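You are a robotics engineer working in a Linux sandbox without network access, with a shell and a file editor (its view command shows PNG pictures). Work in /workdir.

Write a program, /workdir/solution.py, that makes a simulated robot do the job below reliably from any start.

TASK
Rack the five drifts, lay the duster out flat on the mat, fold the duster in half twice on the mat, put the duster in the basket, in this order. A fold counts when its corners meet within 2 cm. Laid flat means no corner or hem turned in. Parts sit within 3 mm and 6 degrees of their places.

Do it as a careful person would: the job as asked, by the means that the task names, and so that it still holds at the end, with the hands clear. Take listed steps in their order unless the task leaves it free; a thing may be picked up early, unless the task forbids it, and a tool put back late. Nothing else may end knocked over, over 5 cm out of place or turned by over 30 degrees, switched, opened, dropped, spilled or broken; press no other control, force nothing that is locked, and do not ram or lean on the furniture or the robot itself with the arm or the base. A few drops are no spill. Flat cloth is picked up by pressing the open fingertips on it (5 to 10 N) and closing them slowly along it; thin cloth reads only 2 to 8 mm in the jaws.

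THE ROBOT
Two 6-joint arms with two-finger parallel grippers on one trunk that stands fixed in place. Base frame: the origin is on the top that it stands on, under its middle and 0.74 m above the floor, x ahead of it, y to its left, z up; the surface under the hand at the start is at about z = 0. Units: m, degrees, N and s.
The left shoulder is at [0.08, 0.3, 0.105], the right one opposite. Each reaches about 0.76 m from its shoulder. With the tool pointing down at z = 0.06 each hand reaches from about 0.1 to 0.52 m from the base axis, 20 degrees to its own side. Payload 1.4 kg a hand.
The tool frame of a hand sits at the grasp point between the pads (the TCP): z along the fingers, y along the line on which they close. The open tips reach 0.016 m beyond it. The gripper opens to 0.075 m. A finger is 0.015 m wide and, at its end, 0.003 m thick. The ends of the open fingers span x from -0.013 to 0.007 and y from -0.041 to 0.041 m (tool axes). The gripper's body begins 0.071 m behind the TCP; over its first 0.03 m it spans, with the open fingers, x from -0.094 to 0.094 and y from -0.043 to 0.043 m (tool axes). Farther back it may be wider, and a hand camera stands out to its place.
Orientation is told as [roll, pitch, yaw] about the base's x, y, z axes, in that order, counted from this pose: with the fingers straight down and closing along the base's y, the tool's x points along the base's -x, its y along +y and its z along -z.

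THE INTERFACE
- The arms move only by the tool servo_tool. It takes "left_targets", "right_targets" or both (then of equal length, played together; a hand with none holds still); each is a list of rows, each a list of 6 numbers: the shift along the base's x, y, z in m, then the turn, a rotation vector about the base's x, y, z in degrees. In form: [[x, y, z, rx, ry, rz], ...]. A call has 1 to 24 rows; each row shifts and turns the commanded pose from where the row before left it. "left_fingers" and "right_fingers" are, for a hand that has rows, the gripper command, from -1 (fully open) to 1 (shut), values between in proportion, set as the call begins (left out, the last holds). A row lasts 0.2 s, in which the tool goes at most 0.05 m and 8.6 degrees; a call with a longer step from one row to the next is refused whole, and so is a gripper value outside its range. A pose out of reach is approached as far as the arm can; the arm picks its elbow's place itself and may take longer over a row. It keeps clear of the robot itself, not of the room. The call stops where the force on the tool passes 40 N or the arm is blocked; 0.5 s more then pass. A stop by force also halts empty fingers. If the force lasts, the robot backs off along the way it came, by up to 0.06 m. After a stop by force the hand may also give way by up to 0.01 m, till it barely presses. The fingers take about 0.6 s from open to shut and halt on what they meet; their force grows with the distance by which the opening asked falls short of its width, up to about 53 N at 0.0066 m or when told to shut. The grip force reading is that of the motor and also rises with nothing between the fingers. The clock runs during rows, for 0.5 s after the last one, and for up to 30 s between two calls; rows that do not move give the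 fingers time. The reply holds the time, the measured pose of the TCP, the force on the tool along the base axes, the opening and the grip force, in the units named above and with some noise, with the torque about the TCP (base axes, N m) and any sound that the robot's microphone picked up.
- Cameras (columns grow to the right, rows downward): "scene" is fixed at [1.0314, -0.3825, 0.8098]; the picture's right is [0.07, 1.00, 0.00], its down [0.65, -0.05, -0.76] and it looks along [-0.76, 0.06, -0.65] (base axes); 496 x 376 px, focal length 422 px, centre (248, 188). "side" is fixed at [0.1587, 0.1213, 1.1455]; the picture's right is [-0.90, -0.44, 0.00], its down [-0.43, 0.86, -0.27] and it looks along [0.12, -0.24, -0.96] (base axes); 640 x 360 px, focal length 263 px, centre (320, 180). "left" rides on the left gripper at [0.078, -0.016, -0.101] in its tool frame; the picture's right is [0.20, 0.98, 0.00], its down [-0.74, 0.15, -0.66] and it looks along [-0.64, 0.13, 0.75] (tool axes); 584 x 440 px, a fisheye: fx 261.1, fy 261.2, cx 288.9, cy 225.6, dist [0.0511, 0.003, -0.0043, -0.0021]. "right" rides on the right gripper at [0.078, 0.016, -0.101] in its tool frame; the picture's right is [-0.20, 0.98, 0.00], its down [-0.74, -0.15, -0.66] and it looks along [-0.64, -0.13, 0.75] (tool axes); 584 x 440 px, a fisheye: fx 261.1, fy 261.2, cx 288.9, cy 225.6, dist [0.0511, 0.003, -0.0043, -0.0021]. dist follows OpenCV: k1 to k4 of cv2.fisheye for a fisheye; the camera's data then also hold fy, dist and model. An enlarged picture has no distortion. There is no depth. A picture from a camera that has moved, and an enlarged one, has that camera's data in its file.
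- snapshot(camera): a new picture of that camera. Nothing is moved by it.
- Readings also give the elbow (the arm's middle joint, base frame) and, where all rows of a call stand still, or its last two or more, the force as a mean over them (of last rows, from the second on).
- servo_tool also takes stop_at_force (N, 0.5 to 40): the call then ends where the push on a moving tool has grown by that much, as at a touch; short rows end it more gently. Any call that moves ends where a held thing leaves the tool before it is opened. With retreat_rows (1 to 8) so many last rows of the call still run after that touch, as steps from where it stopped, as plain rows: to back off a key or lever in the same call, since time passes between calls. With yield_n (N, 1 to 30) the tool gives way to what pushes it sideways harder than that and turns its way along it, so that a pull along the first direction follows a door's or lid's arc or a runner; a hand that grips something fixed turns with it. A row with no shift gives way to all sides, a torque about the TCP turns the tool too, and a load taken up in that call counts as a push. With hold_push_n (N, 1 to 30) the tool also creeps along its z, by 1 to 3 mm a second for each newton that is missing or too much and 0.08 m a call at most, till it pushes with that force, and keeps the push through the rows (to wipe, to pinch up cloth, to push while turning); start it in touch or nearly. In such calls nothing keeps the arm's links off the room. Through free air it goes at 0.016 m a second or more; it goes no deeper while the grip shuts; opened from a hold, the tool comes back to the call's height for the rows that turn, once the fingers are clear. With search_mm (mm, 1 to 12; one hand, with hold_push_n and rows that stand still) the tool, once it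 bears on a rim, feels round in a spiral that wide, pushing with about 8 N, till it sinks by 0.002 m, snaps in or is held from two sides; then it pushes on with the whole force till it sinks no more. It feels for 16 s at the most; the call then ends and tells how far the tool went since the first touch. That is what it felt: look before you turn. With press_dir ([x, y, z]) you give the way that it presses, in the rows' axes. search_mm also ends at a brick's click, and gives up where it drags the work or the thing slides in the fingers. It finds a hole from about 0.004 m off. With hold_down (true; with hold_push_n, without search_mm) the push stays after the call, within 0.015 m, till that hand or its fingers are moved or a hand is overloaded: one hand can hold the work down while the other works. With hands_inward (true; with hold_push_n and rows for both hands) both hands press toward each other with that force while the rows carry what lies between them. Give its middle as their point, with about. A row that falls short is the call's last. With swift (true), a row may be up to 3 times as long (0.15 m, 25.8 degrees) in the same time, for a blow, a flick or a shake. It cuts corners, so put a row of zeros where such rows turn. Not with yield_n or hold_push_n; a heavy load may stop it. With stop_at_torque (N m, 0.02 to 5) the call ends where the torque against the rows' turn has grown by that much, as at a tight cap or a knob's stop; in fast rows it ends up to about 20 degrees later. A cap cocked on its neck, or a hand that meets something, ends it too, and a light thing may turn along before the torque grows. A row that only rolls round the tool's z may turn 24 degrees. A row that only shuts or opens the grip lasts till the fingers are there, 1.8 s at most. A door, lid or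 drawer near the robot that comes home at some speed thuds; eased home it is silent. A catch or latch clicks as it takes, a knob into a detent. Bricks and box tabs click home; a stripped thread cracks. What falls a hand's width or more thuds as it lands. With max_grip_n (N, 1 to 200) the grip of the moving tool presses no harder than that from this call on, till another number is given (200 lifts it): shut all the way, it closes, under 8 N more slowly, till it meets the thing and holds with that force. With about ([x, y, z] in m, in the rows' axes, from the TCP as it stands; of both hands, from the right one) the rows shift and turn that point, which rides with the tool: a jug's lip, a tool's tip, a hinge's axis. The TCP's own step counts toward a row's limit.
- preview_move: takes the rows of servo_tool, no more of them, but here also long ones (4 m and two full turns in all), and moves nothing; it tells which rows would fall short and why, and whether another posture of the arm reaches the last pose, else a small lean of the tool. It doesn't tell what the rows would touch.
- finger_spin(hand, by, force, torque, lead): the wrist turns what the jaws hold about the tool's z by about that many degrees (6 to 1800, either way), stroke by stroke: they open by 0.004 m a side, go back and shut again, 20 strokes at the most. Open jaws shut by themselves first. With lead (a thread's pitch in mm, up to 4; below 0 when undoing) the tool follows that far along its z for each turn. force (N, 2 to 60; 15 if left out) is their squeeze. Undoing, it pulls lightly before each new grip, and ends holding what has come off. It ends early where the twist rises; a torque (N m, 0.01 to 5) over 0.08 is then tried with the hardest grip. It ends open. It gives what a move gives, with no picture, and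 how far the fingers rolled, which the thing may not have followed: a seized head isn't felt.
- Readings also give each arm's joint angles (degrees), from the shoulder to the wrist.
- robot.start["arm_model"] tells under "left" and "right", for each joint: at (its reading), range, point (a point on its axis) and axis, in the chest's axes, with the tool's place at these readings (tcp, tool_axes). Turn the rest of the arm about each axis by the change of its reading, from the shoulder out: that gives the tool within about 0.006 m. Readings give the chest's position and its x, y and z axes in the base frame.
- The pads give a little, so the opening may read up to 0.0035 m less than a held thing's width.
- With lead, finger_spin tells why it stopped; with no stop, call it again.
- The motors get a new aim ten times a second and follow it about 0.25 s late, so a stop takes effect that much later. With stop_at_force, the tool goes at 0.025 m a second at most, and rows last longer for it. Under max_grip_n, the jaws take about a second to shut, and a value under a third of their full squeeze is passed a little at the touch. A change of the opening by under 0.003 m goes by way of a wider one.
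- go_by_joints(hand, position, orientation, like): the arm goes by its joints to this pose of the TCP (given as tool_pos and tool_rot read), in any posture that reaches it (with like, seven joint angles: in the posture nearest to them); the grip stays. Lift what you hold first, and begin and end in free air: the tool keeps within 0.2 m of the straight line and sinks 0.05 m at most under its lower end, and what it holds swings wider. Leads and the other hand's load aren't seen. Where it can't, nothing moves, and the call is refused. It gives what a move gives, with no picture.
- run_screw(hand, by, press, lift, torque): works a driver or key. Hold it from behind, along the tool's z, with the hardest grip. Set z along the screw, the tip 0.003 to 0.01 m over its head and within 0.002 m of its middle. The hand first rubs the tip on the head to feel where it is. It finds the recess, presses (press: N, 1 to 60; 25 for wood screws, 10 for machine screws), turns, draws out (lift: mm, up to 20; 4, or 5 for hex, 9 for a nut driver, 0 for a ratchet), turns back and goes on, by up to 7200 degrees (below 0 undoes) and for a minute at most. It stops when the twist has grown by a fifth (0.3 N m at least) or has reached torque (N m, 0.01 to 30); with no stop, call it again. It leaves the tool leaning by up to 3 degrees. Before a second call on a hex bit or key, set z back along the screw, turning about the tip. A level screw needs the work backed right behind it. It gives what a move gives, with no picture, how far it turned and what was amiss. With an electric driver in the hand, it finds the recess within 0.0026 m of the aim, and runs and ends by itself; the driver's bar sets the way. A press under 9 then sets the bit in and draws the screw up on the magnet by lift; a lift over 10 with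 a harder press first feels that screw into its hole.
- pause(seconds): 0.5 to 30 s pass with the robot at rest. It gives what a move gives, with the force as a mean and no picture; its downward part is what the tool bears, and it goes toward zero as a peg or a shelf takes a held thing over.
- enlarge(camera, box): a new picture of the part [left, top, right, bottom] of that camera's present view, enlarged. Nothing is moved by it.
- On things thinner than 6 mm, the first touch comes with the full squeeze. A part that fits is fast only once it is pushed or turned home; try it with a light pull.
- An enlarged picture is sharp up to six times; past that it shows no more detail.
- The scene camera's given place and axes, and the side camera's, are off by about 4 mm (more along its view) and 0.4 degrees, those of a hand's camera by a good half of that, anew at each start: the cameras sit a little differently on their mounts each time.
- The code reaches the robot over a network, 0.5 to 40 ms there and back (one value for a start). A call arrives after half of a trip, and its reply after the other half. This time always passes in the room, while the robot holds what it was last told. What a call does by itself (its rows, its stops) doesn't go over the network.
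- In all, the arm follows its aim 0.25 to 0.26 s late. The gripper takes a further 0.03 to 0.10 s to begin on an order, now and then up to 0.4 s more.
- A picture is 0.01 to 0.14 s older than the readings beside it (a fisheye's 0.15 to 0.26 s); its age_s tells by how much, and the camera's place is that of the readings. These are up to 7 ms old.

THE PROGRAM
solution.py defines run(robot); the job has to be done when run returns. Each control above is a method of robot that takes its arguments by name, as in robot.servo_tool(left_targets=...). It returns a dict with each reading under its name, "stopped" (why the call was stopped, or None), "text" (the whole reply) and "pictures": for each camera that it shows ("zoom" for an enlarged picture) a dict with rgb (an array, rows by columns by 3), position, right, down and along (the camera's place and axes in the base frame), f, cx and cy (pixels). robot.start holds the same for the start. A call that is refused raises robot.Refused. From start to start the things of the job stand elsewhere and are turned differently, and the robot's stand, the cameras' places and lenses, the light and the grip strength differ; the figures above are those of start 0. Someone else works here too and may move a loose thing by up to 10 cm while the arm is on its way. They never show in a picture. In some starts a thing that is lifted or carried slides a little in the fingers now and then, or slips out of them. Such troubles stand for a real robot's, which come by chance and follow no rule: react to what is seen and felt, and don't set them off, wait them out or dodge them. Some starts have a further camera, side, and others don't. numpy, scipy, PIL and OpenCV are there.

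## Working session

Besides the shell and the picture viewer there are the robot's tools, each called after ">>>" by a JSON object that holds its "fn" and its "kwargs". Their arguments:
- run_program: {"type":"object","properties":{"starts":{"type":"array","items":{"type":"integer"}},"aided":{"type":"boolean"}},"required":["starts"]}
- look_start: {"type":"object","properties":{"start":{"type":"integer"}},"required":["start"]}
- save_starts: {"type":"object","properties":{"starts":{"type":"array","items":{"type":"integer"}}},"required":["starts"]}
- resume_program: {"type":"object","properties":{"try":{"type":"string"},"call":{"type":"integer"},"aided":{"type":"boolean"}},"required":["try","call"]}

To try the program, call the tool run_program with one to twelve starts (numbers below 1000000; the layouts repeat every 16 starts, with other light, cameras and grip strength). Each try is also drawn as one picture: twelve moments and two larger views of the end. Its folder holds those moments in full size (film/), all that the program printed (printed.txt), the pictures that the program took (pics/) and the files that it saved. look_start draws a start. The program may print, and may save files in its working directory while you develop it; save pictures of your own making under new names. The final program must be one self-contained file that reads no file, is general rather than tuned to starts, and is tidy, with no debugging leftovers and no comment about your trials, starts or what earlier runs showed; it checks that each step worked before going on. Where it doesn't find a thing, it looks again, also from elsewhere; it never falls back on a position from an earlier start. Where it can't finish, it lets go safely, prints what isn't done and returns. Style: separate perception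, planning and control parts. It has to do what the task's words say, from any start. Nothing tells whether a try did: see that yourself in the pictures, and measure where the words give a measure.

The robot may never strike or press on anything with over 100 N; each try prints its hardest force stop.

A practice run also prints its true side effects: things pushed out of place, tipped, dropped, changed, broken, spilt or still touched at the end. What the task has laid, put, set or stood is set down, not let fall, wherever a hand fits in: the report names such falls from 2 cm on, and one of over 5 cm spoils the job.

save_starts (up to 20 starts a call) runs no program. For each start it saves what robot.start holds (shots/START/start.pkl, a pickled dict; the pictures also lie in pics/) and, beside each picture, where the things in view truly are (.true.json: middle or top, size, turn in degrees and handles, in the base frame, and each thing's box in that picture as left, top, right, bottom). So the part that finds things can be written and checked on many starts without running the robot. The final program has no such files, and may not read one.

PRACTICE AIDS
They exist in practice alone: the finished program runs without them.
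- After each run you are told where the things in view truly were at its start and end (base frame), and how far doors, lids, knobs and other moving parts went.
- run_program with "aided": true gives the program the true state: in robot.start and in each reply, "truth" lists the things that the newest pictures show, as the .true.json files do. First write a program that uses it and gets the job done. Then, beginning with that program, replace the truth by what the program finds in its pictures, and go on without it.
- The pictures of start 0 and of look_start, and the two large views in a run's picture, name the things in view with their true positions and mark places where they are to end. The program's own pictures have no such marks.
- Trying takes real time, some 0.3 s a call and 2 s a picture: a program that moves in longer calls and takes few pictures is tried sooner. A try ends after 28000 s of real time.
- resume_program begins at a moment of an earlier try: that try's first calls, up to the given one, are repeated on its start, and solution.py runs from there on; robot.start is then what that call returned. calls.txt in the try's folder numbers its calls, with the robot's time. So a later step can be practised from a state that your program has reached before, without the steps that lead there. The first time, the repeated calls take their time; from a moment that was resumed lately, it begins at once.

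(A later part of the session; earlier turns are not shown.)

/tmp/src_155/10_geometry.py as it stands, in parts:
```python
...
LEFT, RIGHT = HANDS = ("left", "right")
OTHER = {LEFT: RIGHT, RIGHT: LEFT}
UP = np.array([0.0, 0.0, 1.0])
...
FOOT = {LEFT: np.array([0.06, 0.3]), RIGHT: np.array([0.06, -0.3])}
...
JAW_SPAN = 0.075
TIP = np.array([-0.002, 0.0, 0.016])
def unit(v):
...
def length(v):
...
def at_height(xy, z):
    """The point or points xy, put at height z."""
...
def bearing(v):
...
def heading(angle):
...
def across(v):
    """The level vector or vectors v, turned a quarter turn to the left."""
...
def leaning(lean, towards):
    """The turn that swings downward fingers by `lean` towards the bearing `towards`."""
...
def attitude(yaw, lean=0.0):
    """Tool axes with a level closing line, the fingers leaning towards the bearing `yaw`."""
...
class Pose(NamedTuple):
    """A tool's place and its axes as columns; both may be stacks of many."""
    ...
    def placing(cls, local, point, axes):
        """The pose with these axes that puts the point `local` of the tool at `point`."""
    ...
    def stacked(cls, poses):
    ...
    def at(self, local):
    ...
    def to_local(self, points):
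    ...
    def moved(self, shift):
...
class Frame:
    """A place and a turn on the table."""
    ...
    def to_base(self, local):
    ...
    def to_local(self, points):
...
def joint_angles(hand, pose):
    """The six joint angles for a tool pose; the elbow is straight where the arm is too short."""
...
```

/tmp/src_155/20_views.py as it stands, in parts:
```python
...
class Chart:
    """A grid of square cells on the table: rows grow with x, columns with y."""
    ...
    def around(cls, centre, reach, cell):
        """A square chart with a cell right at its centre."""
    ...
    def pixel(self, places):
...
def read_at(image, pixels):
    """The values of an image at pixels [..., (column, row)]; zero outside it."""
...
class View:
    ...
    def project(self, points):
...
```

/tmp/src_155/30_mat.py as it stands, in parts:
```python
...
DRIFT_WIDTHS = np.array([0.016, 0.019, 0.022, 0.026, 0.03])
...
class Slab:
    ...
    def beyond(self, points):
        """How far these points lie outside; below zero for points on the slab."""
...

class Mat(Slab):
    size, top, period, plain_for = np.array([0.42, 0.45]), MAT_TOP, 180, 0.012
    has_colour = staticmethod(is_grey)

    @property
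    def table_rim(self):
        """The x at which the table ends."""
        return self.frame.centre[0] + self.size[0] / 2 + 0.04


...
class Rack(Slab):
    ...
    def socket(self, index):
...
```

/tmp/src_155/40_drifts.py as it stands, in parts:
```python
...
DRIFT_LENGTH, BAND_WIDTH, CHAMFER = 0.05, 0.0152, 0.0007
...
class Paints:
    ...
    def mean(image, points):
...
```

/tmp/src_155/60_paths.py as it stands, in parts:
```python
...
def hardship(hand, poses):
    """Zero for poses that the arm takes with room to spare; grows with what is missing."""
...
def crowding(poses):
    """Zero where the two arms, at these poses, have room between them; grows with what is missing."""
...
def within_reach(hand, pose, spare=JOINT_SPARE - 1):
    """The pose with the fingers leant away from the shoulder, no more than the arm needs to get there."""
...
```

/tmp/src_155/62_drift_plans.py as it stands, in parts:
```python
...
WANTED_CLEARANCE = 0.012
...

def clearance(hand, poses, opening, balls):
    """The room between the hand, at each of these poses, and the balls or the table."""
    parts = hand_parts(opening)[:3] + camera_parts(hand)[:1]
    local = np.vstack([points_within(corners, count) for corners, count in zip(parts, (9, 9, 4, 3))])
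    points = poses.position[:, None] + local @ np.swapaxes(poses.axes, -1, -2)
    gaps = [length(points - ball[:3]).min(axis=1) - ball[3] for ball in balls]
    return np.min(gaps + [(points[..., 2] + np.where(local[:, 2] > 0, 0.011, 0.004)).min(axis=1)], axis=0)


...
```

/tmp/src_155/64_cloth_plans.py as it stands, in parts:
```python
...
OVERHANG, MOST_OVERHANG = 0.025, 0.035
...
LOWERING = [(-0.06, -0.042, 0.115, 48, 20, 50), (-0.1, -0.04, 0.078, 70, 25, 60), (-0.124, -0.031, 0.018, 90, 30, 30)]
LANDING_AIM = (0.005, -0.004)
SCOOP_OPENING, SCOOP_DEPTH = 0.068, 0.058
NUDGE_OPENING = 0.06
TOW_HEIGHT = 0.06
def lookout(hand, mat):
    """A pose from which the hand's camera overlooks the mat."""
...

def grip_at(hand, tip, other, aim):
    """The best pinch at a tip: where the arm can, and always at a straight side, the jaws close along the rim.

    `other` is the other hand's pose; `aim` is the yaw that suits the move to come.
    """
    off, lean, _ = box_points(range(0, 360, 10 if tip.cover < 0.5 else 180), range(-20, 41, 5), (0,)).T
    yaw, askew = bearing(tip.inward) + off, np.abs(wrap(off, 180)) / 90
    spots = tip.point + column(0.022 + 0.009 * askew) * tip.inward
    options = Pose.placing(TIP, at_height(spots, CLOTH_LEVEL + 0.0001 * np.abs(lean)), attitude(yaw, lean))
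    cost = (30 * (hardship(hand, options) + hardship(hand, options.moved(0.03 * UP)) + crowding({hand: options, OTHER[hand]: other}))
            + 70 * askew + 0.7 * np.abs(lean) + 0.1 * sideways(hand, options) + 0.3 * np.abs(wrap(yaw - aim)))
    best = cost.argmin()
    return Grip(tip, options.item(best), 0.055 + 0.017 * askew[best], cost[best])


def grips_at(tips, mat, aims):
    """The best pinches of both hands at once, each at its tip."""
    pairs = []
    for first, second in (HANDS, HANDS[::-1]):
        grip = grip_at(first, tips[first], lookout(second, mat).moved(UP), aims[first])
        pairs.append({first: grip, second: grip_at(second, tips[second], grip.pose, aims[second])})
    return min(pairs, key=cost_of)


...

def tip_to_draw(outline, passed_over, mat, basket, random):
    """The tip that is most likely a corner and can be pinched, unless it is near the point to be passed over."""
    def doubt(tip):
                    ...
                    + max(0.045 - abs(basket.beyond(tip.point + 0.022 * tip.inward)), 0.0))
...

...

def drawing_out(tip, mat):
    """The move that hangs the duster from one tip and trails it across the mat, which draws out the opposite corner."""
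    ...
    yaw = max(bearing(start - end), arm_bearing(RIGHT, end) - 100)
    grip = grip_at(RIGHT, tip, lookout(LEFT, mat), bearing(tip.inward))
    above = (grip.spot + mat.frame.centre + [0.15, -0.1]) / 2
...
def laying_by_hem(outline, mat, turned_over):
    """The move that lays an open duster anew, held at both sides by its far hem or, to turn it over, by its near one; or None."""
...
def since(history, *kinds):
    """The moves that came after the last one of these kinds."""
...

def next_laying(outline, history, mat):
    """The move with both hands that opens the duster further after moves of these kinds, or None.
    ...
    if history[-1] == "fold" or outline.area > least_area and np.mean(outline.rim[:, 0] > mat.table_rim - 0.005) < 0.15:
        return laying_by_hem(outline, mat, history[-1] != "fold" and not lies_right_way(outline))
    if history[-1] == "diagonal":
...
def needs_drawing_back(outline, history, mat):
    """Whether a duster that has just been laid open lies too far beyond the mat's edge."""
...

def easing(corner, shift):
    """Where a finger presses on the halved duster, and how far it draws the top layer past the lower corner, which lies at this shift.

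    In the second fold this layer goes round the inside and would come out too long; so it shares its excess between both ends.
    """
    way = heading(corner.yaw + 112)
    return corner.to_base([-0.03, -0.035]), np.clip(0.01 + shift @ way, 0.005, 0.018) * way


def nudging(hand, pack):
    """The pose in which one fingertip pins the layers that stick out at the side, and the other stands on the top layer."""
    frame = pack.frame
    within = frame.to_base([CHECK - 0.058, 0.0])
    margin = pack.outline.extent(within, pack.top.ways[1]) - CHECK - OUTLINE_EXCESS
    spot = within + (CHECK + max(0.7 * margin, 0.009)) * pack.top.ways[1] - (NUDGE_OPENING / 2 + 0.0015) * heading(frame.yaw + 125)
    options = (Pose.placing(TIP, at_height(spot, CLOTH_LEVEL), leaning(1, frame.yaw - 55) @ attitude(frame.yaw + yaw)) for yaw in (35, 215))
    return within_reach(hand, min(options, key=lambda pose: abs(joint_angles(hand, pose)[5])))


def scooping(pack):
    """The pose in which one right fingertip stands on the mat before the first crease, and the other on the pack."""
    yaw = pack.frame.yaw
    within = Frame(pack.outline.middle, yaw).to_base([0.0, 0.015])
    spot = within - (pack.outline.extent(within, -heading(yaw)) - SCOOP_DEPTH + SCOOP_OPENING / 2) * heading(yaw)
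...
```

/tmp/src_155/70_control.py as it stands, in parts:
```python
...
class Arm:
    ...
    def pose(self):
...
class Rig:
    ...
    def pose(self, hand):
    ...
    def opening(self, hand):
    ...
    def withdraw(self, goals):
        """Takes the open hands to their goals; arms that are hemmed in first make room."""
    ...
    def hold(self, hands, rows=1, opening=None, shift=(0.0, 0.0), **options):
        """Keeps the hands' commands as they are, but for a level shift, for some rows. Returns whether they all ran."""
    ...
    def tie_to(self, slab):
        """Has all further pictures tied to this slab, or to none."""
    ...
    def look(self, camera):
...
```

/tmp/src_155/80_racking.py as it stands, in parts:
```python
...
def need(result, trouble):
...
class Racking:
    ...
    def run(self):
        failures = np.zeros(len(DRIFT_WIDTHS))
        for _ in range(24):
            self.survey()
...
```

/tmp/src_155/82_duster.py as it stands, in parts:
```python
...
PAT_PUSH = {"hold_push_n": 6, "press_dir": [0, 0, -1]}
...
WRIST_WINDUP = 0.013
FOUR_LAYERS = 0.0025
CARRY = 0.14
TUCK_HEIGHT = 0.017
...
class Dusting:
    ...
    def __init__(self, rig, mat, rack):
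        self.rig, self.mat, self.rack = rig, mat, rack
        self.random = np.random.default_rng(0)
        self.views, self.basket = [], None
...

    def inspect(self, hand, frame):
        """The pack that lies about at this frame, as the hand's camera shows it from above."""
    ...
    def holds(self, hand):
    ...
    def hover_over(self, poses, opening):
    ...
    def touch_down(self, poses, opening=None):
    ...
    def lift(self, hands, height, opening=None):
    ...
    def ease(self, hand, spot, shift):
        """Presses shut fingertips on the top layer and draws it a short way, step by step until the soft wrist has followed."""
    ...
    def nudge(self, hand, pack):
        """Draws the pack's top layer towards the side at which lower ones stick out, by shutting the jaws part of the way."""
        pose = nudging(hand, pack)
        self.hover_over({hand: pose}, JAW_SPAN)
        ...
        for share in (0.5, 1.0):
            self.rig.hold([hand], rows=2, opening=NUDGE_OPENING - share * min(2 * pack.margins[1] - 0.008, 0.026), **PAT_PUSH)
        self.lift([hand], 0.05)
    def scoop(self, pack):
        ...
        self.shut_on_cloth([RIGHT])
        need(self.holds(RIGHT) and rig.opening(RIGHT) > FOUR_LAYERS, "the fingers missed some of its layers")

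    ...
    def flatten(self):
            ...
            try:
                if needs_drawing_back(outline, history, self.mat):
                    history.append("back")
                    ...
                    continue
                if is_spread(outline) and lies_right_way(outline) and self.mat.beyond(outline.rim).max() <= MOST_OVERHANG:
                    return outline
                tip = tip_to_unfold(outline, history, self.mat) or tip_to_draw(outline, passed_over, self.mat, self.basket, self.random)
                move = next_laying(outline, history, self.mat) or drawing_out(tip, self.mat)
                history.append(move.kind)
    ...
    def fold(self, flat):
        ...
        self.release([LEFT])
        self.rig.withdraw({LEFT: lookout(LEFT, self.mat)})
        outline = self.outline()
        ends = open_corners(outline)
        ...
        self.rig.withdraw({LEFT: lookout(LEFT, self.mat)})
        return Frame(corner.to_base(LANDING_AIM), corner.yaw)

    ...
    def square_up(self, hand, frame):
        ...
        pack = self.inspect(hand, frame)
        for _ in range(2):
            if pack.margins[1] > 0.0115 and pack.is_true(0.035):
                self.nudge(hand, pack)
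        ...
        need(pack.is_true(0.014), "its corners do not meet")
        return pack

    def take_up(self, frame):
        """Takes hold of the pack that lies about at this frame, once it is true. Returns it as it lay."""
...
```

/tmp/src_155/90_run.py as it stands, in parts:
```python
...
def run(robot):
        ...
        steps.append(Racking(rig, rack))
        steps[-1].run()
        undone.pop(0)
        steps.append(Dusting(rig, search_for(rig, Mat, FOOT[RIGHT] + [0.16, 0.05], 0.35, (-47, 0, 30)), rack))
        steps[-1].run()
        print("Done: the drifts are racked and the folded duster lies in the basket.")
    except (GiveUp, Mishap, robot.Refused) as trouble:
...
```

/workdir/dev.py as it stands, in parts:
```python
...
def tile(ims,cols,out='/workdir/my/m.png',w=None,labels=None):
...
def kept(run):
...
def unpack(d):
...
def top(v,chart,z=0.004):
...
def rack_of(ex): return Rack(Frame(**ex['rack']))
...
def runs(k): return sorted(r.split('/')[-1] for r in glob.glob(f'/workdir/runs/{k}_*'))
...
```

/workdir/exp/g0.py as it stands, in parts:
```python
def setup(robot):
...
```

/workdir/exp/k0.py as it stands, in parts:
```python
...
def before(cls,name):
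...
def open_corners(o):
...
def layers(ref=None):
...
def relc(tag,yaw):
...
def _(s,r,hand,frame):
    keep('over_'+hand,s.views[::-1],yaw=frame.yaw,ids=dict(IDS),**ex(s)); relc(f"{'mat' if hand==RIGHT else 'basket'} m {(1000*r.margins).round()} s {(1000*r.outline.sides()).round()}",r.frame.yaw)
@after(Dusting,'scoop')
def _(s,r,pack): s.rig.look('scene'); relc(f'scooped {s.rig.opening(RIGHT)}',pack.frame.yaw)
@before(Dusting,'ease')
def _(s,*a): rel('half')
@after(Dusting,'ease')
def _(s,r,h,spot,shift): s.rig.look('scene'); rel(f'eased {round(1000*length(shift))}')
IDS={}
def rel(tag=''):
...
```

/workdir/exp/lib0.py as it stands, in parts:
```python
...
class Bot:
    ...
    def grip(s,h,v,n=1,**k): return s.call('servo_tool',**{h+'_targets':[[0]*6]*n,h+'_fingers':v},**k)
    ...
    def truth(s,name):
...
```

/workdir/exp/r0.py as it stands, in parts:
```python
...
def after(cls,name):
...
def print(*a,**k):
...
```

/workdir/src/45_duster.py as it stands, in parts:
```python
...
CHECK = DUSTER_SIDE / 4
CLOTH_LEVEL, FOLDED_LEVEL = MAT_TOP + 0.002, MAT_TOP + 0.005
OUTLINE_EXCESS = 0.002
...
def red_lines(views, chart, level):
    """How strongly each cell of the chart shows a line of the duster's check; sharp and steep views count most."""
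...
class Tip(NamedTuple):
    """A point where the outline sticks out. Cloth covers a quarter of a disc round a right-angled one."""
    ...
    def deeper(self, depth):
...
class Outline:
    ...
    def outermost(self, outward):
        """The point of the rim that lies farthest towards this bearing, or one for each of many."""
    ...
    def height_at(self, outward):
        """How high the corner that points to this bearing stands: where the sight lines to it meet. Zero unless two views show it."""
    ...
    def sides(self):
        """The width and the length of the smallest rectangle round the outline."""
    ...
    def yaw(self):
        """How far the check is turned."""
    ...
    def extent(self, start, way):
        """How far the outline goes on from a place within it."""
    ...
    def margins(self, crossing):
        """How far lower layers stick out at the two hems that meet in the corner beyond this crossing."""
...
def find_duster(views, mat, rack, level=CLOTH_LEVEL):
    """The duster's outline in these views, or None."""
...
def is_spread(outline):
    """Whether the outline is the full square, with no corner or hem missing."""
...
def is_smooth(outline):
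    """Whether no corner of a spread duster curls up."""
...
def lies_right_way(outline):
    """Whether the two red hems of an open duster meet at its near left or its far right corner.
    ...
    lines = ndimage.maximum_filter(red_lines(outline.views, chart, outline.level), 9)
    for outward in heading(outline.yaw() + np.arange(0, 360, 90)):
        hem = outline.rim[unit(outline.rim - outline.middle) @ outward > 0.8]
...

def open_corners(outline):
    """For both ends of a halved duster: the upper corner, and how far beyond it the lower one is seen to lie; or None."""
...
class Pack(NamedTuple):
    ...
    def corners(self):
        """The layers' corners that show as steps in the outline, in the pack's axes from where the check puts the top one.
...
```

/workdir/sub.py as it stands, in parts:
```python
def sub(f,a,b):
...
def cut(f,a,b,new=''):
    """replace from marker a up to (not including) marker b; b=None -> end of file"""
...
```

```bash
cd /workdir && python3 - <<'E'
from sub import *
f='src/30_mat.py'
sub(f,'''class Mat(Slab):
''','''class Mat(Slab):
    """The mat. Its neighbours are balls (x, y, z, radius) for what stands beside it."""
''')
sub(f,'''    has_colour = staticmethod(is_grey)
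''','''    has_colour, neighbours = staticmethod(is_grey), ()
''')
f='src/62_drift_plans.py'
sub(f,'''def clearance(''','''def racked_heads(rack):
    """Balls that stand for the heads of the racked drifts."""
    return [np.array([*rack.socket(i), rack.top + DRIFT_LENGTH - 0.3 * width, 0.55 * width]) for i, width in enumerate(DRIFT_WIDTHS)]


def clearance(''')
f='src/64_cloth_plans.py'
sub(f,'''    cost = (30 * (hardship(hand, options) + hardship(hand, options.moved(0.03 * UP)) + crowding({hand: options, OTHER[hand]: other}))
''','''    hindered = 1000 * np.maximum(WANTED_CLEARANCE - clearance(hand, options, JAW_SPAN, mat.neighbours), 0.0)
    cost = (30 * (hardship(hand, options) + hardship(hand, options.moved(0.03 * UP)) + crowding({hand: options, OTHER[hand]: other}) + hindered)
''')
cut(f,'def tip_to_draw','def drawing_out','''def tip_to_draw(outline, history, passed_over, mat, basket, random):
    """The tip that is most likely a corner and can be pinched, unless it is near the point to be passed over.

    Where the duster may still be doubled, the pinch is set farther in, which parts the layers.
    """
    def doubt(tip):
        hindered = (max(0.16 - length(tip.point - FOOT[RIGHT]), 0.0) + max(tip.point[0] - mat.table_rim + 0.03, 0.0)
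                    + max(0.045 - abs(basket.beyond(tip.point + 0.022 * tip.inward)), 0.0)
                    + sum(max(0.07 - length(tip.point - ball[:2]), 0.0) for ball in mat.neighbours))
        return (tip.cover - 0.5 * length(tip.point - outline.middle) + 0.02 * random.normal()
                + 0.3 * (length(tip.point - passed_over) < 0.08) + 10 * hindered)

    tip = min([*outline.tips, Tip(outline.middle, unit(FOOT[RIGHT] - outline.middle))], key=doubt)
    doubled = outline.area > 0.25 and ("second fold" in history[-2:] or history[-4:].count("tip") == 4 and len(history) % 3 == 0)
    return tip.deeper(0.035 * doubled)


''')
cut(f,'def easing','def scooping','''def easing(corner, shift):
    """Where a finger presses on the halved duster, whose lower layer lies at this shift, and how far it draws the top layer.

    In the second fold this layer goes round the inside and would come out too long; so it shares its excess between both ends.
    """
    lacking = NEST_SHARE + shift @ heading(corner.yaw + 90)
    return corner.to_base([-0.03, -0.035]), np.clip(0.9 * lacking, -0.011, 0.011) * heading(corner.yaw + 100)


def nudging(hand, pack):
    """The pose in which one fingertip pins the layers that stick out at the side, and the other stands on the top layer.

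    Also how far they stick out there.
    """
    frame = pack.frame
    within = frame.to_base([CHECK - NUDGE_BACK, 0.0])
    margin = pack.outline.extent(within, pack.top.ways[1]) - CHECK - OUTLINE_EXCESS
    spot = within + (CHECK + max(0.7 * margin, 0.009)) * pack.top.ways[1] - (NUDGE_OPENING / 2 + 0.0015) * heading(frame.yaw + NUDGE_WAY)
    options = (Pose.placing(TIP, at_height(spot, CLOTH_LEVEL), leaning(-1, frame.yaw + NUDGE_WAY) @ attitude(frame.yaw + NUDGE_WAY + side)) for side in (-90, 90))
    return within_reach(hand, min(options, key=lambda pose: abs(joint_angles(hand, pose)[5]))), margin


''')
sub(f,'''LANDING_AIM = (0.005, -0.004)
''','''LANDING_AIM, NEST_SHARE = (0.002, 0.002), 0.007
''')
sub(f,"NUDGE_OPENING = 0.06","NUDGE_OPENING, NUDGE_BACK, NUDGE_WAY = 0.06, 0.036, 106")
f='src/82_duster.py'
sub(f,'''        self.random = np''','''        mat.neighbours = racked_heads(rack)
        self.random = np''')
sub(f,"FOUR_LAYERS = 0.0025","FOUR_LAYERS = 0.0025, 0.0055\nCLOSE_GAP, WIDEST_GAP = 0.015, 0.0195")
sub(f,'need(self.holds(RIGHT) and rig.opening(RIGHT) > FOUR_LAYERS, "the fingers missed some of its layers")','need(FOUR_LAYERS[0] < rig.opening(RIGHT) < FOUR_LAYERS[1], "the fingers did not take its four layers")')
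sub(f,"pose = nudging(hand, pack)","pose, margin = nudging(hand, pack)")
sub(f,"min(2 * pack.margins[1] - 0.008, 0.026)","np.clip(2 * margin - 0.006, 0.012, 0.026)")
sub(f,"tip_to_draw(outline, passed_over,","tip_to_draw(outline, history, passed_over,")
sub(f,'''                if is_spread(outline) and lies_right_way(outline) and self.mat.beyond(outline.rim).max() <= MOST_OVERHANG:
''','''                if (is_spread(outline) and lies_right_way(outline) and self.mat.beyond(outline.rim).max() <= MOST_OVERHANG
                        and (is_smooth(outline) or since(history, "edge", "fold").count("hem") > 1)):
''')
cut(f,'''        self.rig.withdraw({LEFT: lookout(LEFT, self.mat)})
        outline = self.outline()''','''        return Frame(corner.to_base(LANDING_AIM)''','''        outline, ends = self.open_ends()
        need(all(length(shift) < 0.012 for _, shift in ends), "the first fold is not true")
        need(outline.height_at(45) < TUCK_HEIGHT, "a corner is tucked in")
        upper, shift = ends[1]
        corner = Frame(upper.point + shift / 2, bearing(-upper.inward) - 45)
        for _ in range(3):
            spot, way = easing(corner, shift)
            if length(way) < 0.004:
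                break
            self.ease(LEFT, spot, way)
            _, (_, (_, shift)) = self.open_ends()
''')
sub(f,'''    def inspect(self''','''    def open_ends(self):
        """The halved duster's outline and its open corners, right and left."""
        self.rig.withdraw({LEFT: lookout(LEFT, self.mat)})
        outline = self.outline()
        return outline, need(open_corners(outline), "it does not lie folded in half")

    def inspect(self''')
cut(f,'''        for _ in range(2):
            if pack.margins''','''        return pack

    def take_up''','''        for most in (CLOSE_GAP, WIDEST_GAP - 0.002, WIDEST_GAP):
            if most < pack.gap < 0.035 and np.ptp(pack.corners[:, 1]) > 0.01:
                self.nudge(hand, pack)
                pack = self.inspect(hand, pack.frame)
        need(pack.gap < WIDEST_GAP, "its corners do not meet")
''')
f='src/90_run.py'
sub(f,'''        steps[-1].run()
        print("Done''','''        steps[-1].run()
        undone[0] = "keeping the drifts in the rack"
        steps.reverse()
        steps[-1].run()
        print("Done''')
f='exp/k0.py'
sub(f,"m {(1000*r.margins).round()} s {(1000*r.outline.sides()).round()}","gap {1000*r.gap:.0f}")
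sub(f,'''@before(Dusting,'ease')
def _(s,*a): rel('half')
@after(Dusting,'ease')
def _(s,r,h,spot,shift): s.rig.look('scene'); rel(f'eased {round(1000*length(shift))}')''','''@after(Dusting,'open_ends')
def _(s,r): rel(f'half {round(-1000*r[1][1][1][1])}')''')
E
./mk; sed -n 28,44p src/80_racking.py; sed -n 71,92p src/80_racking.py; cat > /tmp/p3.py <<'E'
from dev import *
for run,ns in (('155_start172',None),('155_start174',None),('155_start175',None)):
  for tag,n,vs,tr,ex in kept(run):
    if tag!='state' or tr['duster']['lies_open']<0.6 or n in(462,477,492,507): continue
    mat=Mat(Frame(**ex['mat'])); views=[unpack(v) for v in vs]; o=find_duster(views,mat,rack_of(ex)); out=[]
    for nb in ((),racked_heads(rack_of(ex))):
        mat.neighbours=nb; m=laying_by_hem(o,mat,True)
        if m:
            g=m.grips[RIGHT]; out.append((g.spot.round(3).tolist(),round(np.degrees(np.arccos(-g.pose.axes[2,2]))),round(g.cost),round(1000*clearance(RIGHT,Pose.stacked([g.pose]),0.06,racked_heads(rack_of(ex)))[0])))
        else: out.append(None)
    print(run[9:],n,tr['duster']['lies_open'],out)
E
python3 - < /tmp/p3.py
```

```text
        for camera in [*rig.fixed, RIGHT]:
            view = rig.look(camera) if camera in HANDS else rig.look_closer(camera, at_height(middle, 0.0), reach)
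            slab = find_slab(kind, view, chart)
            if slab:
                rig.tie_to(slab)
                return slab
    raise GiveUp(f"the {kind.__name__.lower()} was not found")


class Racking:
    """Puts each drift in the tube of its width, with the right hand."""

    def __init__(self, rig, rack):
        self.rig, self.rack = rig, rack
        self.drifts = {}
        self.held = None

    def survey(self):
        """Finds all the drifts, looking from more sides for as long as one of them is in doubt."""
        rig, rack, paints, support = self.rig, self.rack, [], {}
        seated = [Drift(i, at_height(rack.socket(i), rack.top + DRIFT_LENGTH / 2), UP) for i in range(len(DRIFT_WIDTHS))]
        middle = at_height(rack.frame.to_base([0.07, 0.0]), 0.02)
        for aside, reach in ((-20, 0.22), (20, 0.22), (0, 0.3), (45, 0.35), (-40, 0.35)):
            rig.travel({RIGHT: overlooking(RIGHT, arm_bearing(RIGHT, rack.frame.centre) + aside)}, opening=JAW_SPAN)
            paints += map(Paints, [rig.look(RIGHT), *(rig.look_closer(camera, middle, reach) for camera in rig.fixed)])
            for index, filled in enumerate(are_there(seated, paints)):
                if support.get(index, 0) < 1.5:
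                    rack.filled[index] = filled
                    support[index], self.drifts[index] = (np.inf, seated[index]) if filled else find_drift(index, paints)
            if min(support.values()) >= 1.5:
                return
        if min(support.values()) < 0.7:
            raise GiveUp(f"the {DRIFT_NAMES[min(support, key=support.get)]} drift was not found")

    def holding(self):
        return self.held is not None and abs(self.rig.opening(RIGHT) - 2 * self.held.radius + 0.001) < 0.004

    def between_fingers(self, drift, doubt):
        """Where a drift that is near its expected place between the fingers is, in tool axes, or None."""Traceback (most recent call last):
  File "<stdin>", line 7, in <module>
  File "/workdir/src/64_cloth_plans.py", line 217, in laying_by_hem
    grips = best_grips([(side_tip(left, -along), side_tip(right, along), 0)], mat) if 0.22 < length(left - right) < 0.34 else None
            ~~~~~~~~~~^^^^^^^^^^^^^^^^^^^^^^^^^^^^^^^^^^^^^^^^^^^^^^^^^^^^^^^^^^^^
  File "/workdir/src/64_cloth_plans.py", line 176, in best_grips
    grips = grips_at({LEFT: left, RIGHT: right}, mat, {LEFT: -60 - swivel, RIGHT: -30 - swivel})
  File "/workdir/src/64_cloth_plans.py", line 91, in grips_at
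    grip = grip_at(first, tips[first], lookout(second, mat).moved(UP), aims[first])
  File "/workdir/src/64_cloth_plans.py", line 80, in grip_at
    hindered = 1000 * np.maximum(WANTED_CLEARANCE - clearance(hand, options, JAW_SPAN, mat.neighbours), 0.0)
                                                                                       ^^^
NameError: name 'mat' is not defined. Did you mean: 'Mat'?
```

```bash
cd /workdir && python3 - <<'E'
from sub import *
f='src/64_cloth_plans.py'
sub(f,"def grip_at(hand, tip, other, aim):","def grip_at(hand, tip, mat, other, aim):")
sub(f,"grip_at(first, tips[first], lookout","grip_at(first, tips[first], mat, lookout")
sub(f,"grip_at(second, tips[second], grip.pose","grip_at(second, tips[second], mat, grip.pose")
sub(f,"grip_at(RIGHT, tip, lookout","grip_at(RIGHT, tip, mat, lookout")
sub('src/80_racking.py',"        failures = np.zeros(len(DRIFT_WIDTHS))\n","        self.rig.tie_to(self.rack)\n        failures = np.zeros(len(DRIFT_WIDTHS))\n")
E
grep -n DRIFT_LENGTH src/40*.py | head -1; time python3 - < /tmp/p3.py
```

```text
7:DRIFT_LENGTH, BAND_WIDTH, CHAMFER = 0.05, 0.0152, 0.0007
172 262 0.67 [([0.274, -0.348], 10, 34, 15), ([0.274, -0.348], 10, 34, 15)]
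172 269 0.63 [([0.277, -0.348], 10, 34, 15), ([0.277, -0.348], 10, 34, 15)]
172 294 0.92 [([0.178, -0.385], 20, 38, -11), None]
172 317 0.94 [([0.172, -0.402], 20, 95, -1), None]
172 343 0.89 [([0.174, -0.402], 20, 43, -4), None]
172 358 0.89 [([0.175, -0.402], 20, 39, -5), None]
172 402 0.76 [([0.307, -0.37], 5, 29, 15), ([0.307, -0.37], 5, 29, 15)]
172 409 0.68 [([0.308, -0.37], 5, 29, 15), ([0.308, -0.37], 5, 29, 15)]
172 432 0.98 [([0.173, -0.403], 20, 100, -2), None]
172 447 0.99 [([0.173, -0.405], 20, 102, -2), None]
172 553 0.78 [([0.323, -0.414], 5, 26, 15), ([0.323, -0.414], 5, 26, 15)]
172 560 0.72 [([0.322, -0.414], 5, 27, 15), ([0.322, -0.414], 5, 27, 15)]
174 191 0.73 [([0.311, -0.378], 5, 29, 15), ([0.311, -0.378], 5, 29, 15)]
174 198 0.7 [([0.313, -0.378], 5, 29, 15), ([0.313, -0.378], 5, 29, 15)]
174 221 1.0 [([0.171, -0.409], 20, 85, 0), None]
174 246 0.96 [([0.172, -0.412], 20, 37, -3), None]
174 274 0.73 [([0.313, -0.379], 5, 29, 15), ([0.313, -0.379], 5, 29, 15)]
174 281 0.67 [([0.314, -0.379], 0, 26, 15), ([0.314, -0.379], 0, 26, 15)]
174 303 1.0 [([0.171, -0.415], 20, 70, -1), None]
175 274 0.76 [([0.297, -0.371], 5, 29, 15), ([0.297, -0.371], 5, 29, 15)]
175 281 0.67 [([0.307, -0.37], 5, 29, 15), ([0.307, -0.37], 5, 29, 15)]
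175 304 1.0 [([0.178, -0.404], 20, 65, -2), None]
175 335 0.95 [([0.18, -0.404], 20, 37, -2), None]
175 366 0.9 [([0.181, -0.404], 15, 34, -7), ([0.181, -0.404], 10, 166, 15)]
175 396 0.88 [([0.18, -0.403], 15, 34, -6), ([0.18, -0.403], 5, 167, 11)]
175 469 0.75 [([0.177, -0.389], 15, 36, -3), None]
175 497 0.74 [([0.335, -0.413], 0, 25, 15), ([0.335, -0.413], 0, 25, 15)]
175 504 0.65 [([0.334, -0.413], 5, 27, 15), ([0.334, -0.413], 5, 27, 15)]
175 527 0.95 [([0.174, -0.416], 15, 34, 2), None]
175 550 0.96 [([0.171, -0.415], 20, 39, -3), None]
real	0m36.352s
user	0m34.676s
sys	0m2.664s
```

```bash
cd /workdir && cat > /tmp/p4.py <<'E'
from dev import *
import re
def reds(outline):
    chart, red = Chart.around(outline.middle, 0.22, 0.001), []
    lines = ndimage.maximum_filter(red_lines(outline.views, chart, outline.level), 9)
    for outward in heading(outline.yaw() + np.array([90, 180, 270])):
        off = outline.rim - outline.middle
        hem = outline.rim[(off @ outward > 0) & (np.abs(off @ across(outward)) < 0.7*np.ptp(off @ across(outward))/2)]
        red.append(np.median(read_at(lines, chart.pixel(hem - 0.003 * outward))))
    return red
for run in runs('155')+runs('144'):
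  K=kept(run)
  for (tag,n,vs,tr,ex),nx in zip(K,K[1:]+[(0,1e9)]):
    if tag!='state' or tr['duster']['lies_open']<0.58 or nx[1]-n<9: continue
    c=np.array(tr['duster']['own_corners'])
    if min(length(a-b) for a,b in itertools.combinations(c,2))<0.2 or (c[:,2].min()>-0.03 and n%3): continue
    mat=Mat(Frame(**ex['mat'])); views=[unpack(v) for v in vs]
    o=find_duster(views,mat,rack_of(ex)); A=int(np.argmax(c[:,:2]@[-1,1])); l,m,r=reds(o)
    print(run[9:],n,tr['duster']['lies_open'],round(o.area,2),'even' if A%2==0 else 'ODD ',np.round(1000*np.array([l,m,r])),round(1e6*(2*m-l-r)*(l-r)),round(1000*length(o.outermost(135)-o.outermost(-135))))
E
python3 - < /tmp/p4.py | column -c 200
```

```text
bash: column: command not found
```

```bash
cd /workdir && python3 - < /tmp/p4.py | sort -k5,5 | paste - -
```

```text
155 617 0.72 0.7 ODD  [ 1. 35. 34.] -1113 295	155 668 0.74 0.73 ODD  [ 2. 35. 32.] -1093 316
156 360 0.72 0.69 ODD  [ 3. 21. 36.] -65 314	157 298 0.68 0.67 ODD  [ 2. 36. 37.] -1135 314
157 321 0.98 1.03 ODD  [ 2. 32. 35.] -866 309	157 534 0.68 0.67 ODD  [32.  2.  2.] -880 304
157 555 0.93 0.97 ODD  [32.  3.  2.] -832 285	157 583 0.77 0.76 ODD  [32.  2.  2.] -886 312
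157 606 0.92 0.97 ODD  [32.  3.  2.] -878 291	157 634 0.75 0.73 ODD  [32.  2.  2.] -902 311
157 657 0.94 1.0 ODD  [33.  3.  2.] -947 297	157 686 0.75 0.73 ODD  [33.  2.  2.] -950 307
157 736 0.75 0.73 ODD  [32.  2.  2.] -909 314	158 587 0.66 0.63 ODD  [33.  4.  3.] -884 294
158 609 0.94 0.97 ODD  [33.  3.  3.] -933 302	158 638 0.73 0.7 ODD  [34.  3.  3.] -958 308
158 689 0.68 0.66 ODD  [34.  2.  3.] -1015 313	159 258 0.7 0.68 ODD  [ 4. 37. 41.] -1098 292
159 282 0.98 1.02 ODD  [ 3. 31. 48.] -532 298	159 309 0.76 0.74 ODD  [ 3. 39. 41.] -1269 312
159 360 0.77 0.75 ODD  [ 3. 38. 41.] -1173 306	159 410 0.71 0.69 ODD  [ 3. 40. 41.] -1369 306
159 459 0.73 0.72 ODD  [ 3. 36. 42.] -1026 302	159 509 0.69 0.66 ODD  [ 5. 36. 42.] -935 269
159 534 0.97 1.0 ODD  [ 3. 32. 48.] -569 270	161 524 0.73 0.7 ODD  [33.  2.  2.] -947 308
161 546 0.99 1.03 ODD  [32.  3.  2.] -847 312	162 653 0.69 0.65 ODD  [35. 10.  3.] -586 299
162 729 0.77 0.74 ODD  [32.  5.  3.] -757 303	163 655 0.68 0.65 ODD  [32.  3.  3.] -841 305
163 678 0.96 1.0 ODD  [31.  4.  3.] -706 293	163 706 0.75 0.74 ODD  [29.  3.  4.] -692 299
163 749 0.79 0.74 ODD  [33.  2.  3.] -959 303	164 270 0.63 0.6 ODD  [ 4. 35. 31.] -922 302
164 323 0.6 0.57 ODD  [ 2. 35. 33.] -1057 296	164 396 0.77 0.76 ODD  [ 2. 36. 32.] -1148 314
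166 322 0.7 0.67 ODD  [39.  2.  2.] -1396 312	166 345 0.98 1.03 ODD  [35.  2.  2.] -1043 309
166 441 0.75 0.73 ODD  [36.  2.  2.] -1175 309	166 486 0.99 1.02 ODD  [37.  4.  3.] -1114 308
169 380 0.7 0.66 ODD  [ 2. 38. 32.] -1259 305	172 294 0.92 0.93 ODD  [ 2. 36. 36.] -1166 286
172 409 0.68 0.66 ODD  [40.  2.  2.] -1453 306	172 432 0.98 1.04 ODD  [36.  2.  2.] -1168 312
172 447 0.99 1.04 ODD  [38.  2.  2.] -1304 311	172 462 0.98 1.04 ODD  [39.  2.  2.] -1372 312
172 477 0.98 1.04 ODD  [38.  2.  2.] -1299 312	172 492 0.99 1.04 ODD  [36.  2.  2.] -1191 311
172 507 0.99 1.04 ODD  [39.  2.  2.] -1332 311	173 245 0.64 0.62 ODD  [ 3. 34. 35.] -955 291
174 198 0.7 0.67 ODD  [32.  2.  2.] -907 312	174 246 0.96 1.0 ODD  [32.  2.  3.] -862 316
175 281 0.67 0.66 ODD  [ 2. 36. 35.] -1147 315	175 366 0.9 0.94 ODD  [ 4. 35. 35.] -1013 311
175 396 0.88 0.91 ODD  [ 4. 35. 34.] -946 312	177 263 0.64 0.63 ODD  [30.  2.  2.] -755 308
154 373 0.72 0.7 even [ 2.  2. 35.] 1095 303	154 396 1.0 1.04 even [ 2.  3. 36.] 1111 303
154 576 0.66 0.64 even [ 2.  2. 35.] 1073 288	154 621 0.97 1.02 even [ 3.  4. 44.] 1649 297
154 650 0.78 0.78 even [ 2.  2. 42.] 1588 317	155 227 0.71 0.69 even [ 2.  2. 33.] 941 311
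156 644 0.7 0.68 even [ 4.  4. 37.] 1050 312	156 666 1.0 1.04 even [ 3.  6. 41.] 1203 310
158 308 0.7 0.68 even [32. 33.  3.] 950 308	159 604 0.7 0.67 even [34. 36.  3.] 1112 292
159 627 0.99 1.02 even [35. 34.  3.] 969 301	159 683 0.72 0.71 even [34. 37.  2.] 1171 315
160 263 0.74 0.71 even [34. 36.  2.] 1176 305	160 315 0.77 0.75 even [34. 35.  1.] 1127 318
161 320 0.64 0.62 even [ 3.  2. 44.] 1691 313	162 260 0.72 0.69 even [ 3.  3. 27.] 576 309
162 312 0.72 0.71 even [4. 3. 8.] 29 312	163 253 0.71 0.69 even [30. 42.  3.] 1338 313
163 469 0.71 0.68 even [29. 37.  3.] 1152 301	163 492 0.99 1.03 even [30. 40.  3.] 1268 299
164 644 0.69 0.66 even [ 2.  2. 33.] 922 311	167 232 0.67 0.65 even [31. 33.  2.] 950 303
167 284 0.76 0.75 even [31. 33.  2.] 947 308	167 335 0.77 0.76 even [32. 34.  2.] 1001 313
168 382 0.65 0.63 even [34. 33.  2.] 970 311	168 405 0.99 1.05 even [35. 37.  2.] 1207 312
169 430 0.67 0.64 even [ 3.  2. 31.] 831 312	169 453 1.0 1.04 even [ 3.  2. 16.] 186 310
170 377 0.67 0.66 even [ 3.  3. 39.] 1311 319	170 399 1.0 1.06 even [ 2.  3. 39.] 1241 318
171 383 0.67 0.65 even [30. 33.  3.] 869 310	172 560 0.72 0.69 even [38. 37.  2.] 1255 303
173 296 0.71 0.71 even [ 2.  2. 36.] 1155 314	174 281 0.67 0.65 even [35. 32.  2.] 901 313
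174 303 1.0 1.06 even [31. 35.  2.] 1061 314	175 504 0.65 0.62 even [ 2.  2. 40.] 1388 311
176 228 0.64 0.62 even [ 2.  2. 39.] 1397 309	177 312 0.64 0.62 even [30. 34.  2.] 1047 315
178 254 0.73 0.72 even [32. 34.  3.] 1006 309	178 276 1.0 1.04 even [32. 33.  2.] 941 297
178 578 0.7 0.59 even [32. 36.  4.] 1016 299	
```

```bash
cd /workdir && python3 - <<'E'
from sub import *
f='src/45_duster.py'
cut(f,'''    for outward in heading(outline.yaw() + np.arange(0, 360, 90)):''','''def open_corners''','''    for outward in heading(outline.yaw() + np.array([90, 180, 270])):
        out, along = Frame(outline.middle, bearing(outward)).to_local(outline.rim).T
        hem = outline.rim[(out > 0) & (np.abs(along) < 0.35 * np.ptp(along))]
        red.append(np.median(read_at(lines, chart.pixel(hem - 0.003 * outward))))
    left, near, right = red
    return (2 * near - left - right) * (left - right) > -2e-4


''')
f='src/64_cloth_plans.py'
sub(f,'''def next_laying(''','''def turning_over(outline, history, mat):
    """The move that turns over a duster that has been laid open the wrong way up, or None."""
    if outline.area > 0.55 and since(history, "edge", "hem") == since(history, "edge", "hem").count("back") * ["back"] and not lies_right_way(outline):
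        return laying_by_hem(outline, mat, True)
    return None


def next_laying(''')
sub(f,'''    if outline.area > 0.55 and since(history, "edge", "hem") == since(history, "edge", "hem").count("back") * ["back"] and not lies_right_way(outline):
        return laying_by_hem(outline, mat, True)
    return None
''','''    just_laid = set(since(history, "edge", "hem")) <= {"back"} and history[-4:].count("hem") < 4
    return laying_by_hem(outline, mat, True) if just_laid and outline.area > 0.55 and not lies_right_way(outline) else None
''')
sub(f,'laying_by_hem(outline, mat, history[-1] != "fold" and not lies_right_way(outline))','laying_by_hem(outline, mat, False)')
f='src/82_duster.py'
sub(f,'''                if needs_drawing_back(''','''                move = turning_over(outline, history, self.mat)
                if not move and needs_drawing_back(''')
sub(f,"move = next_laying(","move = move or next_laying(")
E
cat > exp/b5.py <<'E'
VAR=dict()
def main(robot):
    globals().update(VAR); D=setup(robot); IDS.update(zip('ABCD',map(int,VAR.get('ids','2103'))))
    pack=D.inspect(RIGHT,Frame(np.array(SPY.truth['duster']['centre'][:2]),0.0)); rig=D.rig
    for mode in VAR['modes']:
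        if mode=='s': D.nudge(RIGHT,pack)
        else:
            pose,margin=nudging(RIGHT,pack); out=heading(pack.frame.yaw+NUDGE_WAY)
            D.hover_over({RIGHT:pose},JAW_SPAN); D.touch_down({RIGHT:pose},NUDGE_OPENING); rig.hold([RIGHT],rows=5,**PAT_PUSH); p0=rig.pose(RIGHT).at(TIP)[:2]
            rig.hold([RIGHT],rows=2,shift=0.01*out,**PAT_PUSH)
            for k in (1,2):
                rig.hold([RIGHT],rows=2,opening=NUDGE_OPENING-k*0.009,shift=0.004*out,**PAT_PUSH); rig.look('scene'); relc(f'step {1000*(rig.pose(RIGHT).at(TIP)[:2]-p0)@out:.0f}',0)
            D.lift([RIGHT],0.05)
        pack=D.inspect(RIGHT,pack.frame)
E
./var b5 "modes='sp'"
```

```text
(no output)
```

>>> {"fn": "resume_program", "kwargs": {"try": "152_start146", "call": 552, "aided": true}}

```text
start 146: the program ran to its end; ended at 820 s after 41 calls; force stops 0; side effects: none; picture: runs/156_start146/film.png
truly, at the start (base frame, m): red bearing drift middle [0.355, -0.641, 0.025], turned 169.0 degrees; purple bearing drift middle [0.279, -0.804, 0.025], turned -100.0 degrees; blue bearing drift middle [0.417, -0.64, 0.025], turned -56.0 degrees; green bearing drift middle [0.401, -0.736, 0.025], turned -115.0 degrees; orange bearing drift middle [0.352, -0.593, 0.025], turned -52.0 degrees; duster middle [0.257, -0.333, 0.027], its own corners [[0.227, -0.379, 0.005], [0.162, -0.323, 0.005], [0.284, -0.336, 0.065], [0.33, -0.383, 0.004]], 20% lying open; mat top [0.22, -0.3, 0.003], turned 90.0 degrees; cloth basket top [0.294, 0.088, 0.004], turned 102.0 degrees; basket middle [0.294, 0.088, 0.02], turned 102.0 degrees; clipboard middle [-0.105, -0.72, 0.009], turned 176.0 degrees
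truly, at the end (base frame, m): red bearing drift middle [0.227, -0.683, 0.033], turned 154.0 degrees; purple bearing drift middle [0.227, -0.635, 0.033], turned -95.0 degrees; blue bearing drift middle [0.227, -0.587, 0.033], turned -77.0 degrees; green bearing drift middle [0.175, -0.663, 0.033], turned -138.0 degrees; orange bearing drift middle [0.175, -0.607, 0.033], turned -52.0 degrees; duster middle [0.317, -0.179, 0.009], its own corners [[0.381, -0.099, 0.004], [0.388, -0.104, 0.006], [0.393, -0.109, 0.004], [0.388, -0.103, 0.023]], 26% lying open; mat top [0.22, -0.3, 0.003], turned 90.0 degrees; cloth basket top [0.294, 0.088, 0.004], turned 102.0 degrees; basket middle [0.294, 0.088, 0.02], turned 102.0 degrees
real 53 cpu 4
```

```bash
cd /workdir && ./rl 3 400
```

```text
09:11:09
#9] mat gap 26 B [-6,5,0] C [-16,11,0] D [-3,-8,11] D-C [13,-19,11] max 26
#15]   press {'right': ([361.3, -139.2, 5.0], 10.7, -0.8)}
#23] mat gap 10 B [-6,6,2] C [-12,6,5] D [-4,-5,20] D-C [8,-11,15] max 21
#30]   press {'right': ([356.7, -139.8, 4.4], 8.6, -1.0)}
#31]   press {'right': ([355.5, -137.6, 4.4], 5.7, -1.8)}
#33] step 3 B [-7,4,4] C [-14,5,13] D [-5,-8,26] D-C [9,-13,13] max 28
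#35] step 4 B [-6,2,5] C [-14,4,14] D [-8,-5,28] D-C [6,-9,14] max 30
#41] mat gap 4 B [-5,5,2] C [-12,10,0] D [-5,6,19] D-C [7,-4,19] max 21
#41] SAY real 53 cpu 4
```

```bash
cd /workdir && ./var b5 "modes='pp'"
```

```text
(no output)
```

>>> {"fn": "resume_program", "kwargs": {"try": "152_start146", "call": 552, "aided": true}}

```text
start 146: the program ran to its end; ended at 821 s after 45 calls; force stops 0; side effects: none; picture: runs/157_start146/film.png
truly, at the start (base frame, m): red bearing drift middle [0.355, -0.641, 0.025], turned 169.0 degrees; purple bearing drift middle [0.279, -0.804, 0.025], turned -100.0 degrees; blue bearing drift middle [0.417, -0.64, 0.025], turned -56.0 degrees; green bearing drift middle [0.401, -0.736, 0.025], turned -115.0 degrees; orange bearing drift middle [0.352, -0.593, 0.025], turned -52.0 degrees; duster middle [0.257, -0.333, 0.027], its own corners [[0.227, -0.379, 0.005], [0.162, -0.323, 0.005], [0.284, -0.336, 0.065], [0.33, -0.383, 0.004]], 20% lying open; mat top [0.22, -0.3, 0.003], turned 90.0 degrees; cloth basket top [0.294, 0.088, 0.004], turned 102.0 degrees; basket middle [0.294, 0.088, 0.02], turned 102.0 degrees; clipboard middle [-0.105, -0.72, 0.009], turned 176.0 degrees
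truly, at the end (base frame, m): red bearing drift middle [0.227, -0.683, 0.033], turned 154.0 degrees; purple bearing drift middle [0.227, -0.635, 0.033], turned -95.0 degrees; blue bearing drift middle [0.227, -0.587, 0.033], turned -77.0 degrees; green bearing drift middle [0.175, -0.663, 0.033], turned -138.0 degrees; orange bearing drift middle [0.175, -0.607, 0.033], turned -52.0 degrees; duster middle [0.315, -0.178, 0.008], its own corners [[0.374, -0.097, 0.004], [0.387, -0.104, 0.005], [0.393, -0.109, 0.004], [0.38, -0.096, 0.019]], 26% lying open; mat top [0.22, -0.3, 0.003], turned 90.0 degrees; cloth basket top [0.294, 0.088, 0.004], turned 102.0 degrees; basket middle [0.294, 0.088, 0.02], turned 102.0 degrees
real 55 cpu 4
```

```bash
cd /workdir && ./rl 3 400; python3 -c "
from dev import *
I=[]
for r in ('156_start146','157_start146'):
  for k in (2,0):
    for tag,n,vs,tr,ex in kept(r):
        v=unpack(vs[k]); c=v.project(np.mean(tr['duster']['own_corners'],axis=0)+[-0.02,-0.025,0]).astype(int); w=v.rgb.shape[1]//4; I.append(cv2.resize(v.rgb[max(0,c[1]-w):c[1]+w,max(0,c[0]-w):c[0]+w],(260,260)))
tile(I,6)"
```

```text
09:12:47
#9] mat gap 23 B [-6,5,0] C [-16,11,0] D [-3,-8,11] D-C [13,-19,11] max 26
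#16]   press {'right': ([364.0, -138.1, 5.1], 6.8, -1.0)}
#17]   press {'right': ([363.1, -136.2, 5.1], 7.0, -1.5)}
#19] step 5 B [-6,5,2] C [-14,8,1] D [-7,-5,18] D-C [7,-13,17] max 23
#21] step 8 B [-7,5,2] C [-14,7,2] D [-10,-1,23] D-C [4,-8,21] max 25
#27] mat gap 12 B [-6,5,1] C [-14,11,0] D [-9,7,14] D-C [6,-4,14] max 18
#34]   press {'right': ([356.1, -134.1, 5.4], 9.0, -1.1)}
#35]   press {'right': ([355.2, -132.6, 5.5], 4.0, -2.2)}
#37] step 3 B [-6,5,1] C [-15,7,3] D [-11,6,13] D-C [4,-1,10] max 18
#39] step 6 B [-7,4,3] C [-15,4,4] D [-12,8,19] D-C [3,4,15] max 24
#45] mat gap 20 B [-6,6,1] C [-18,14,0] D [-12,14,15] D-C [6,0,15] max 24
#45] SAY real 55 cpu 4
```

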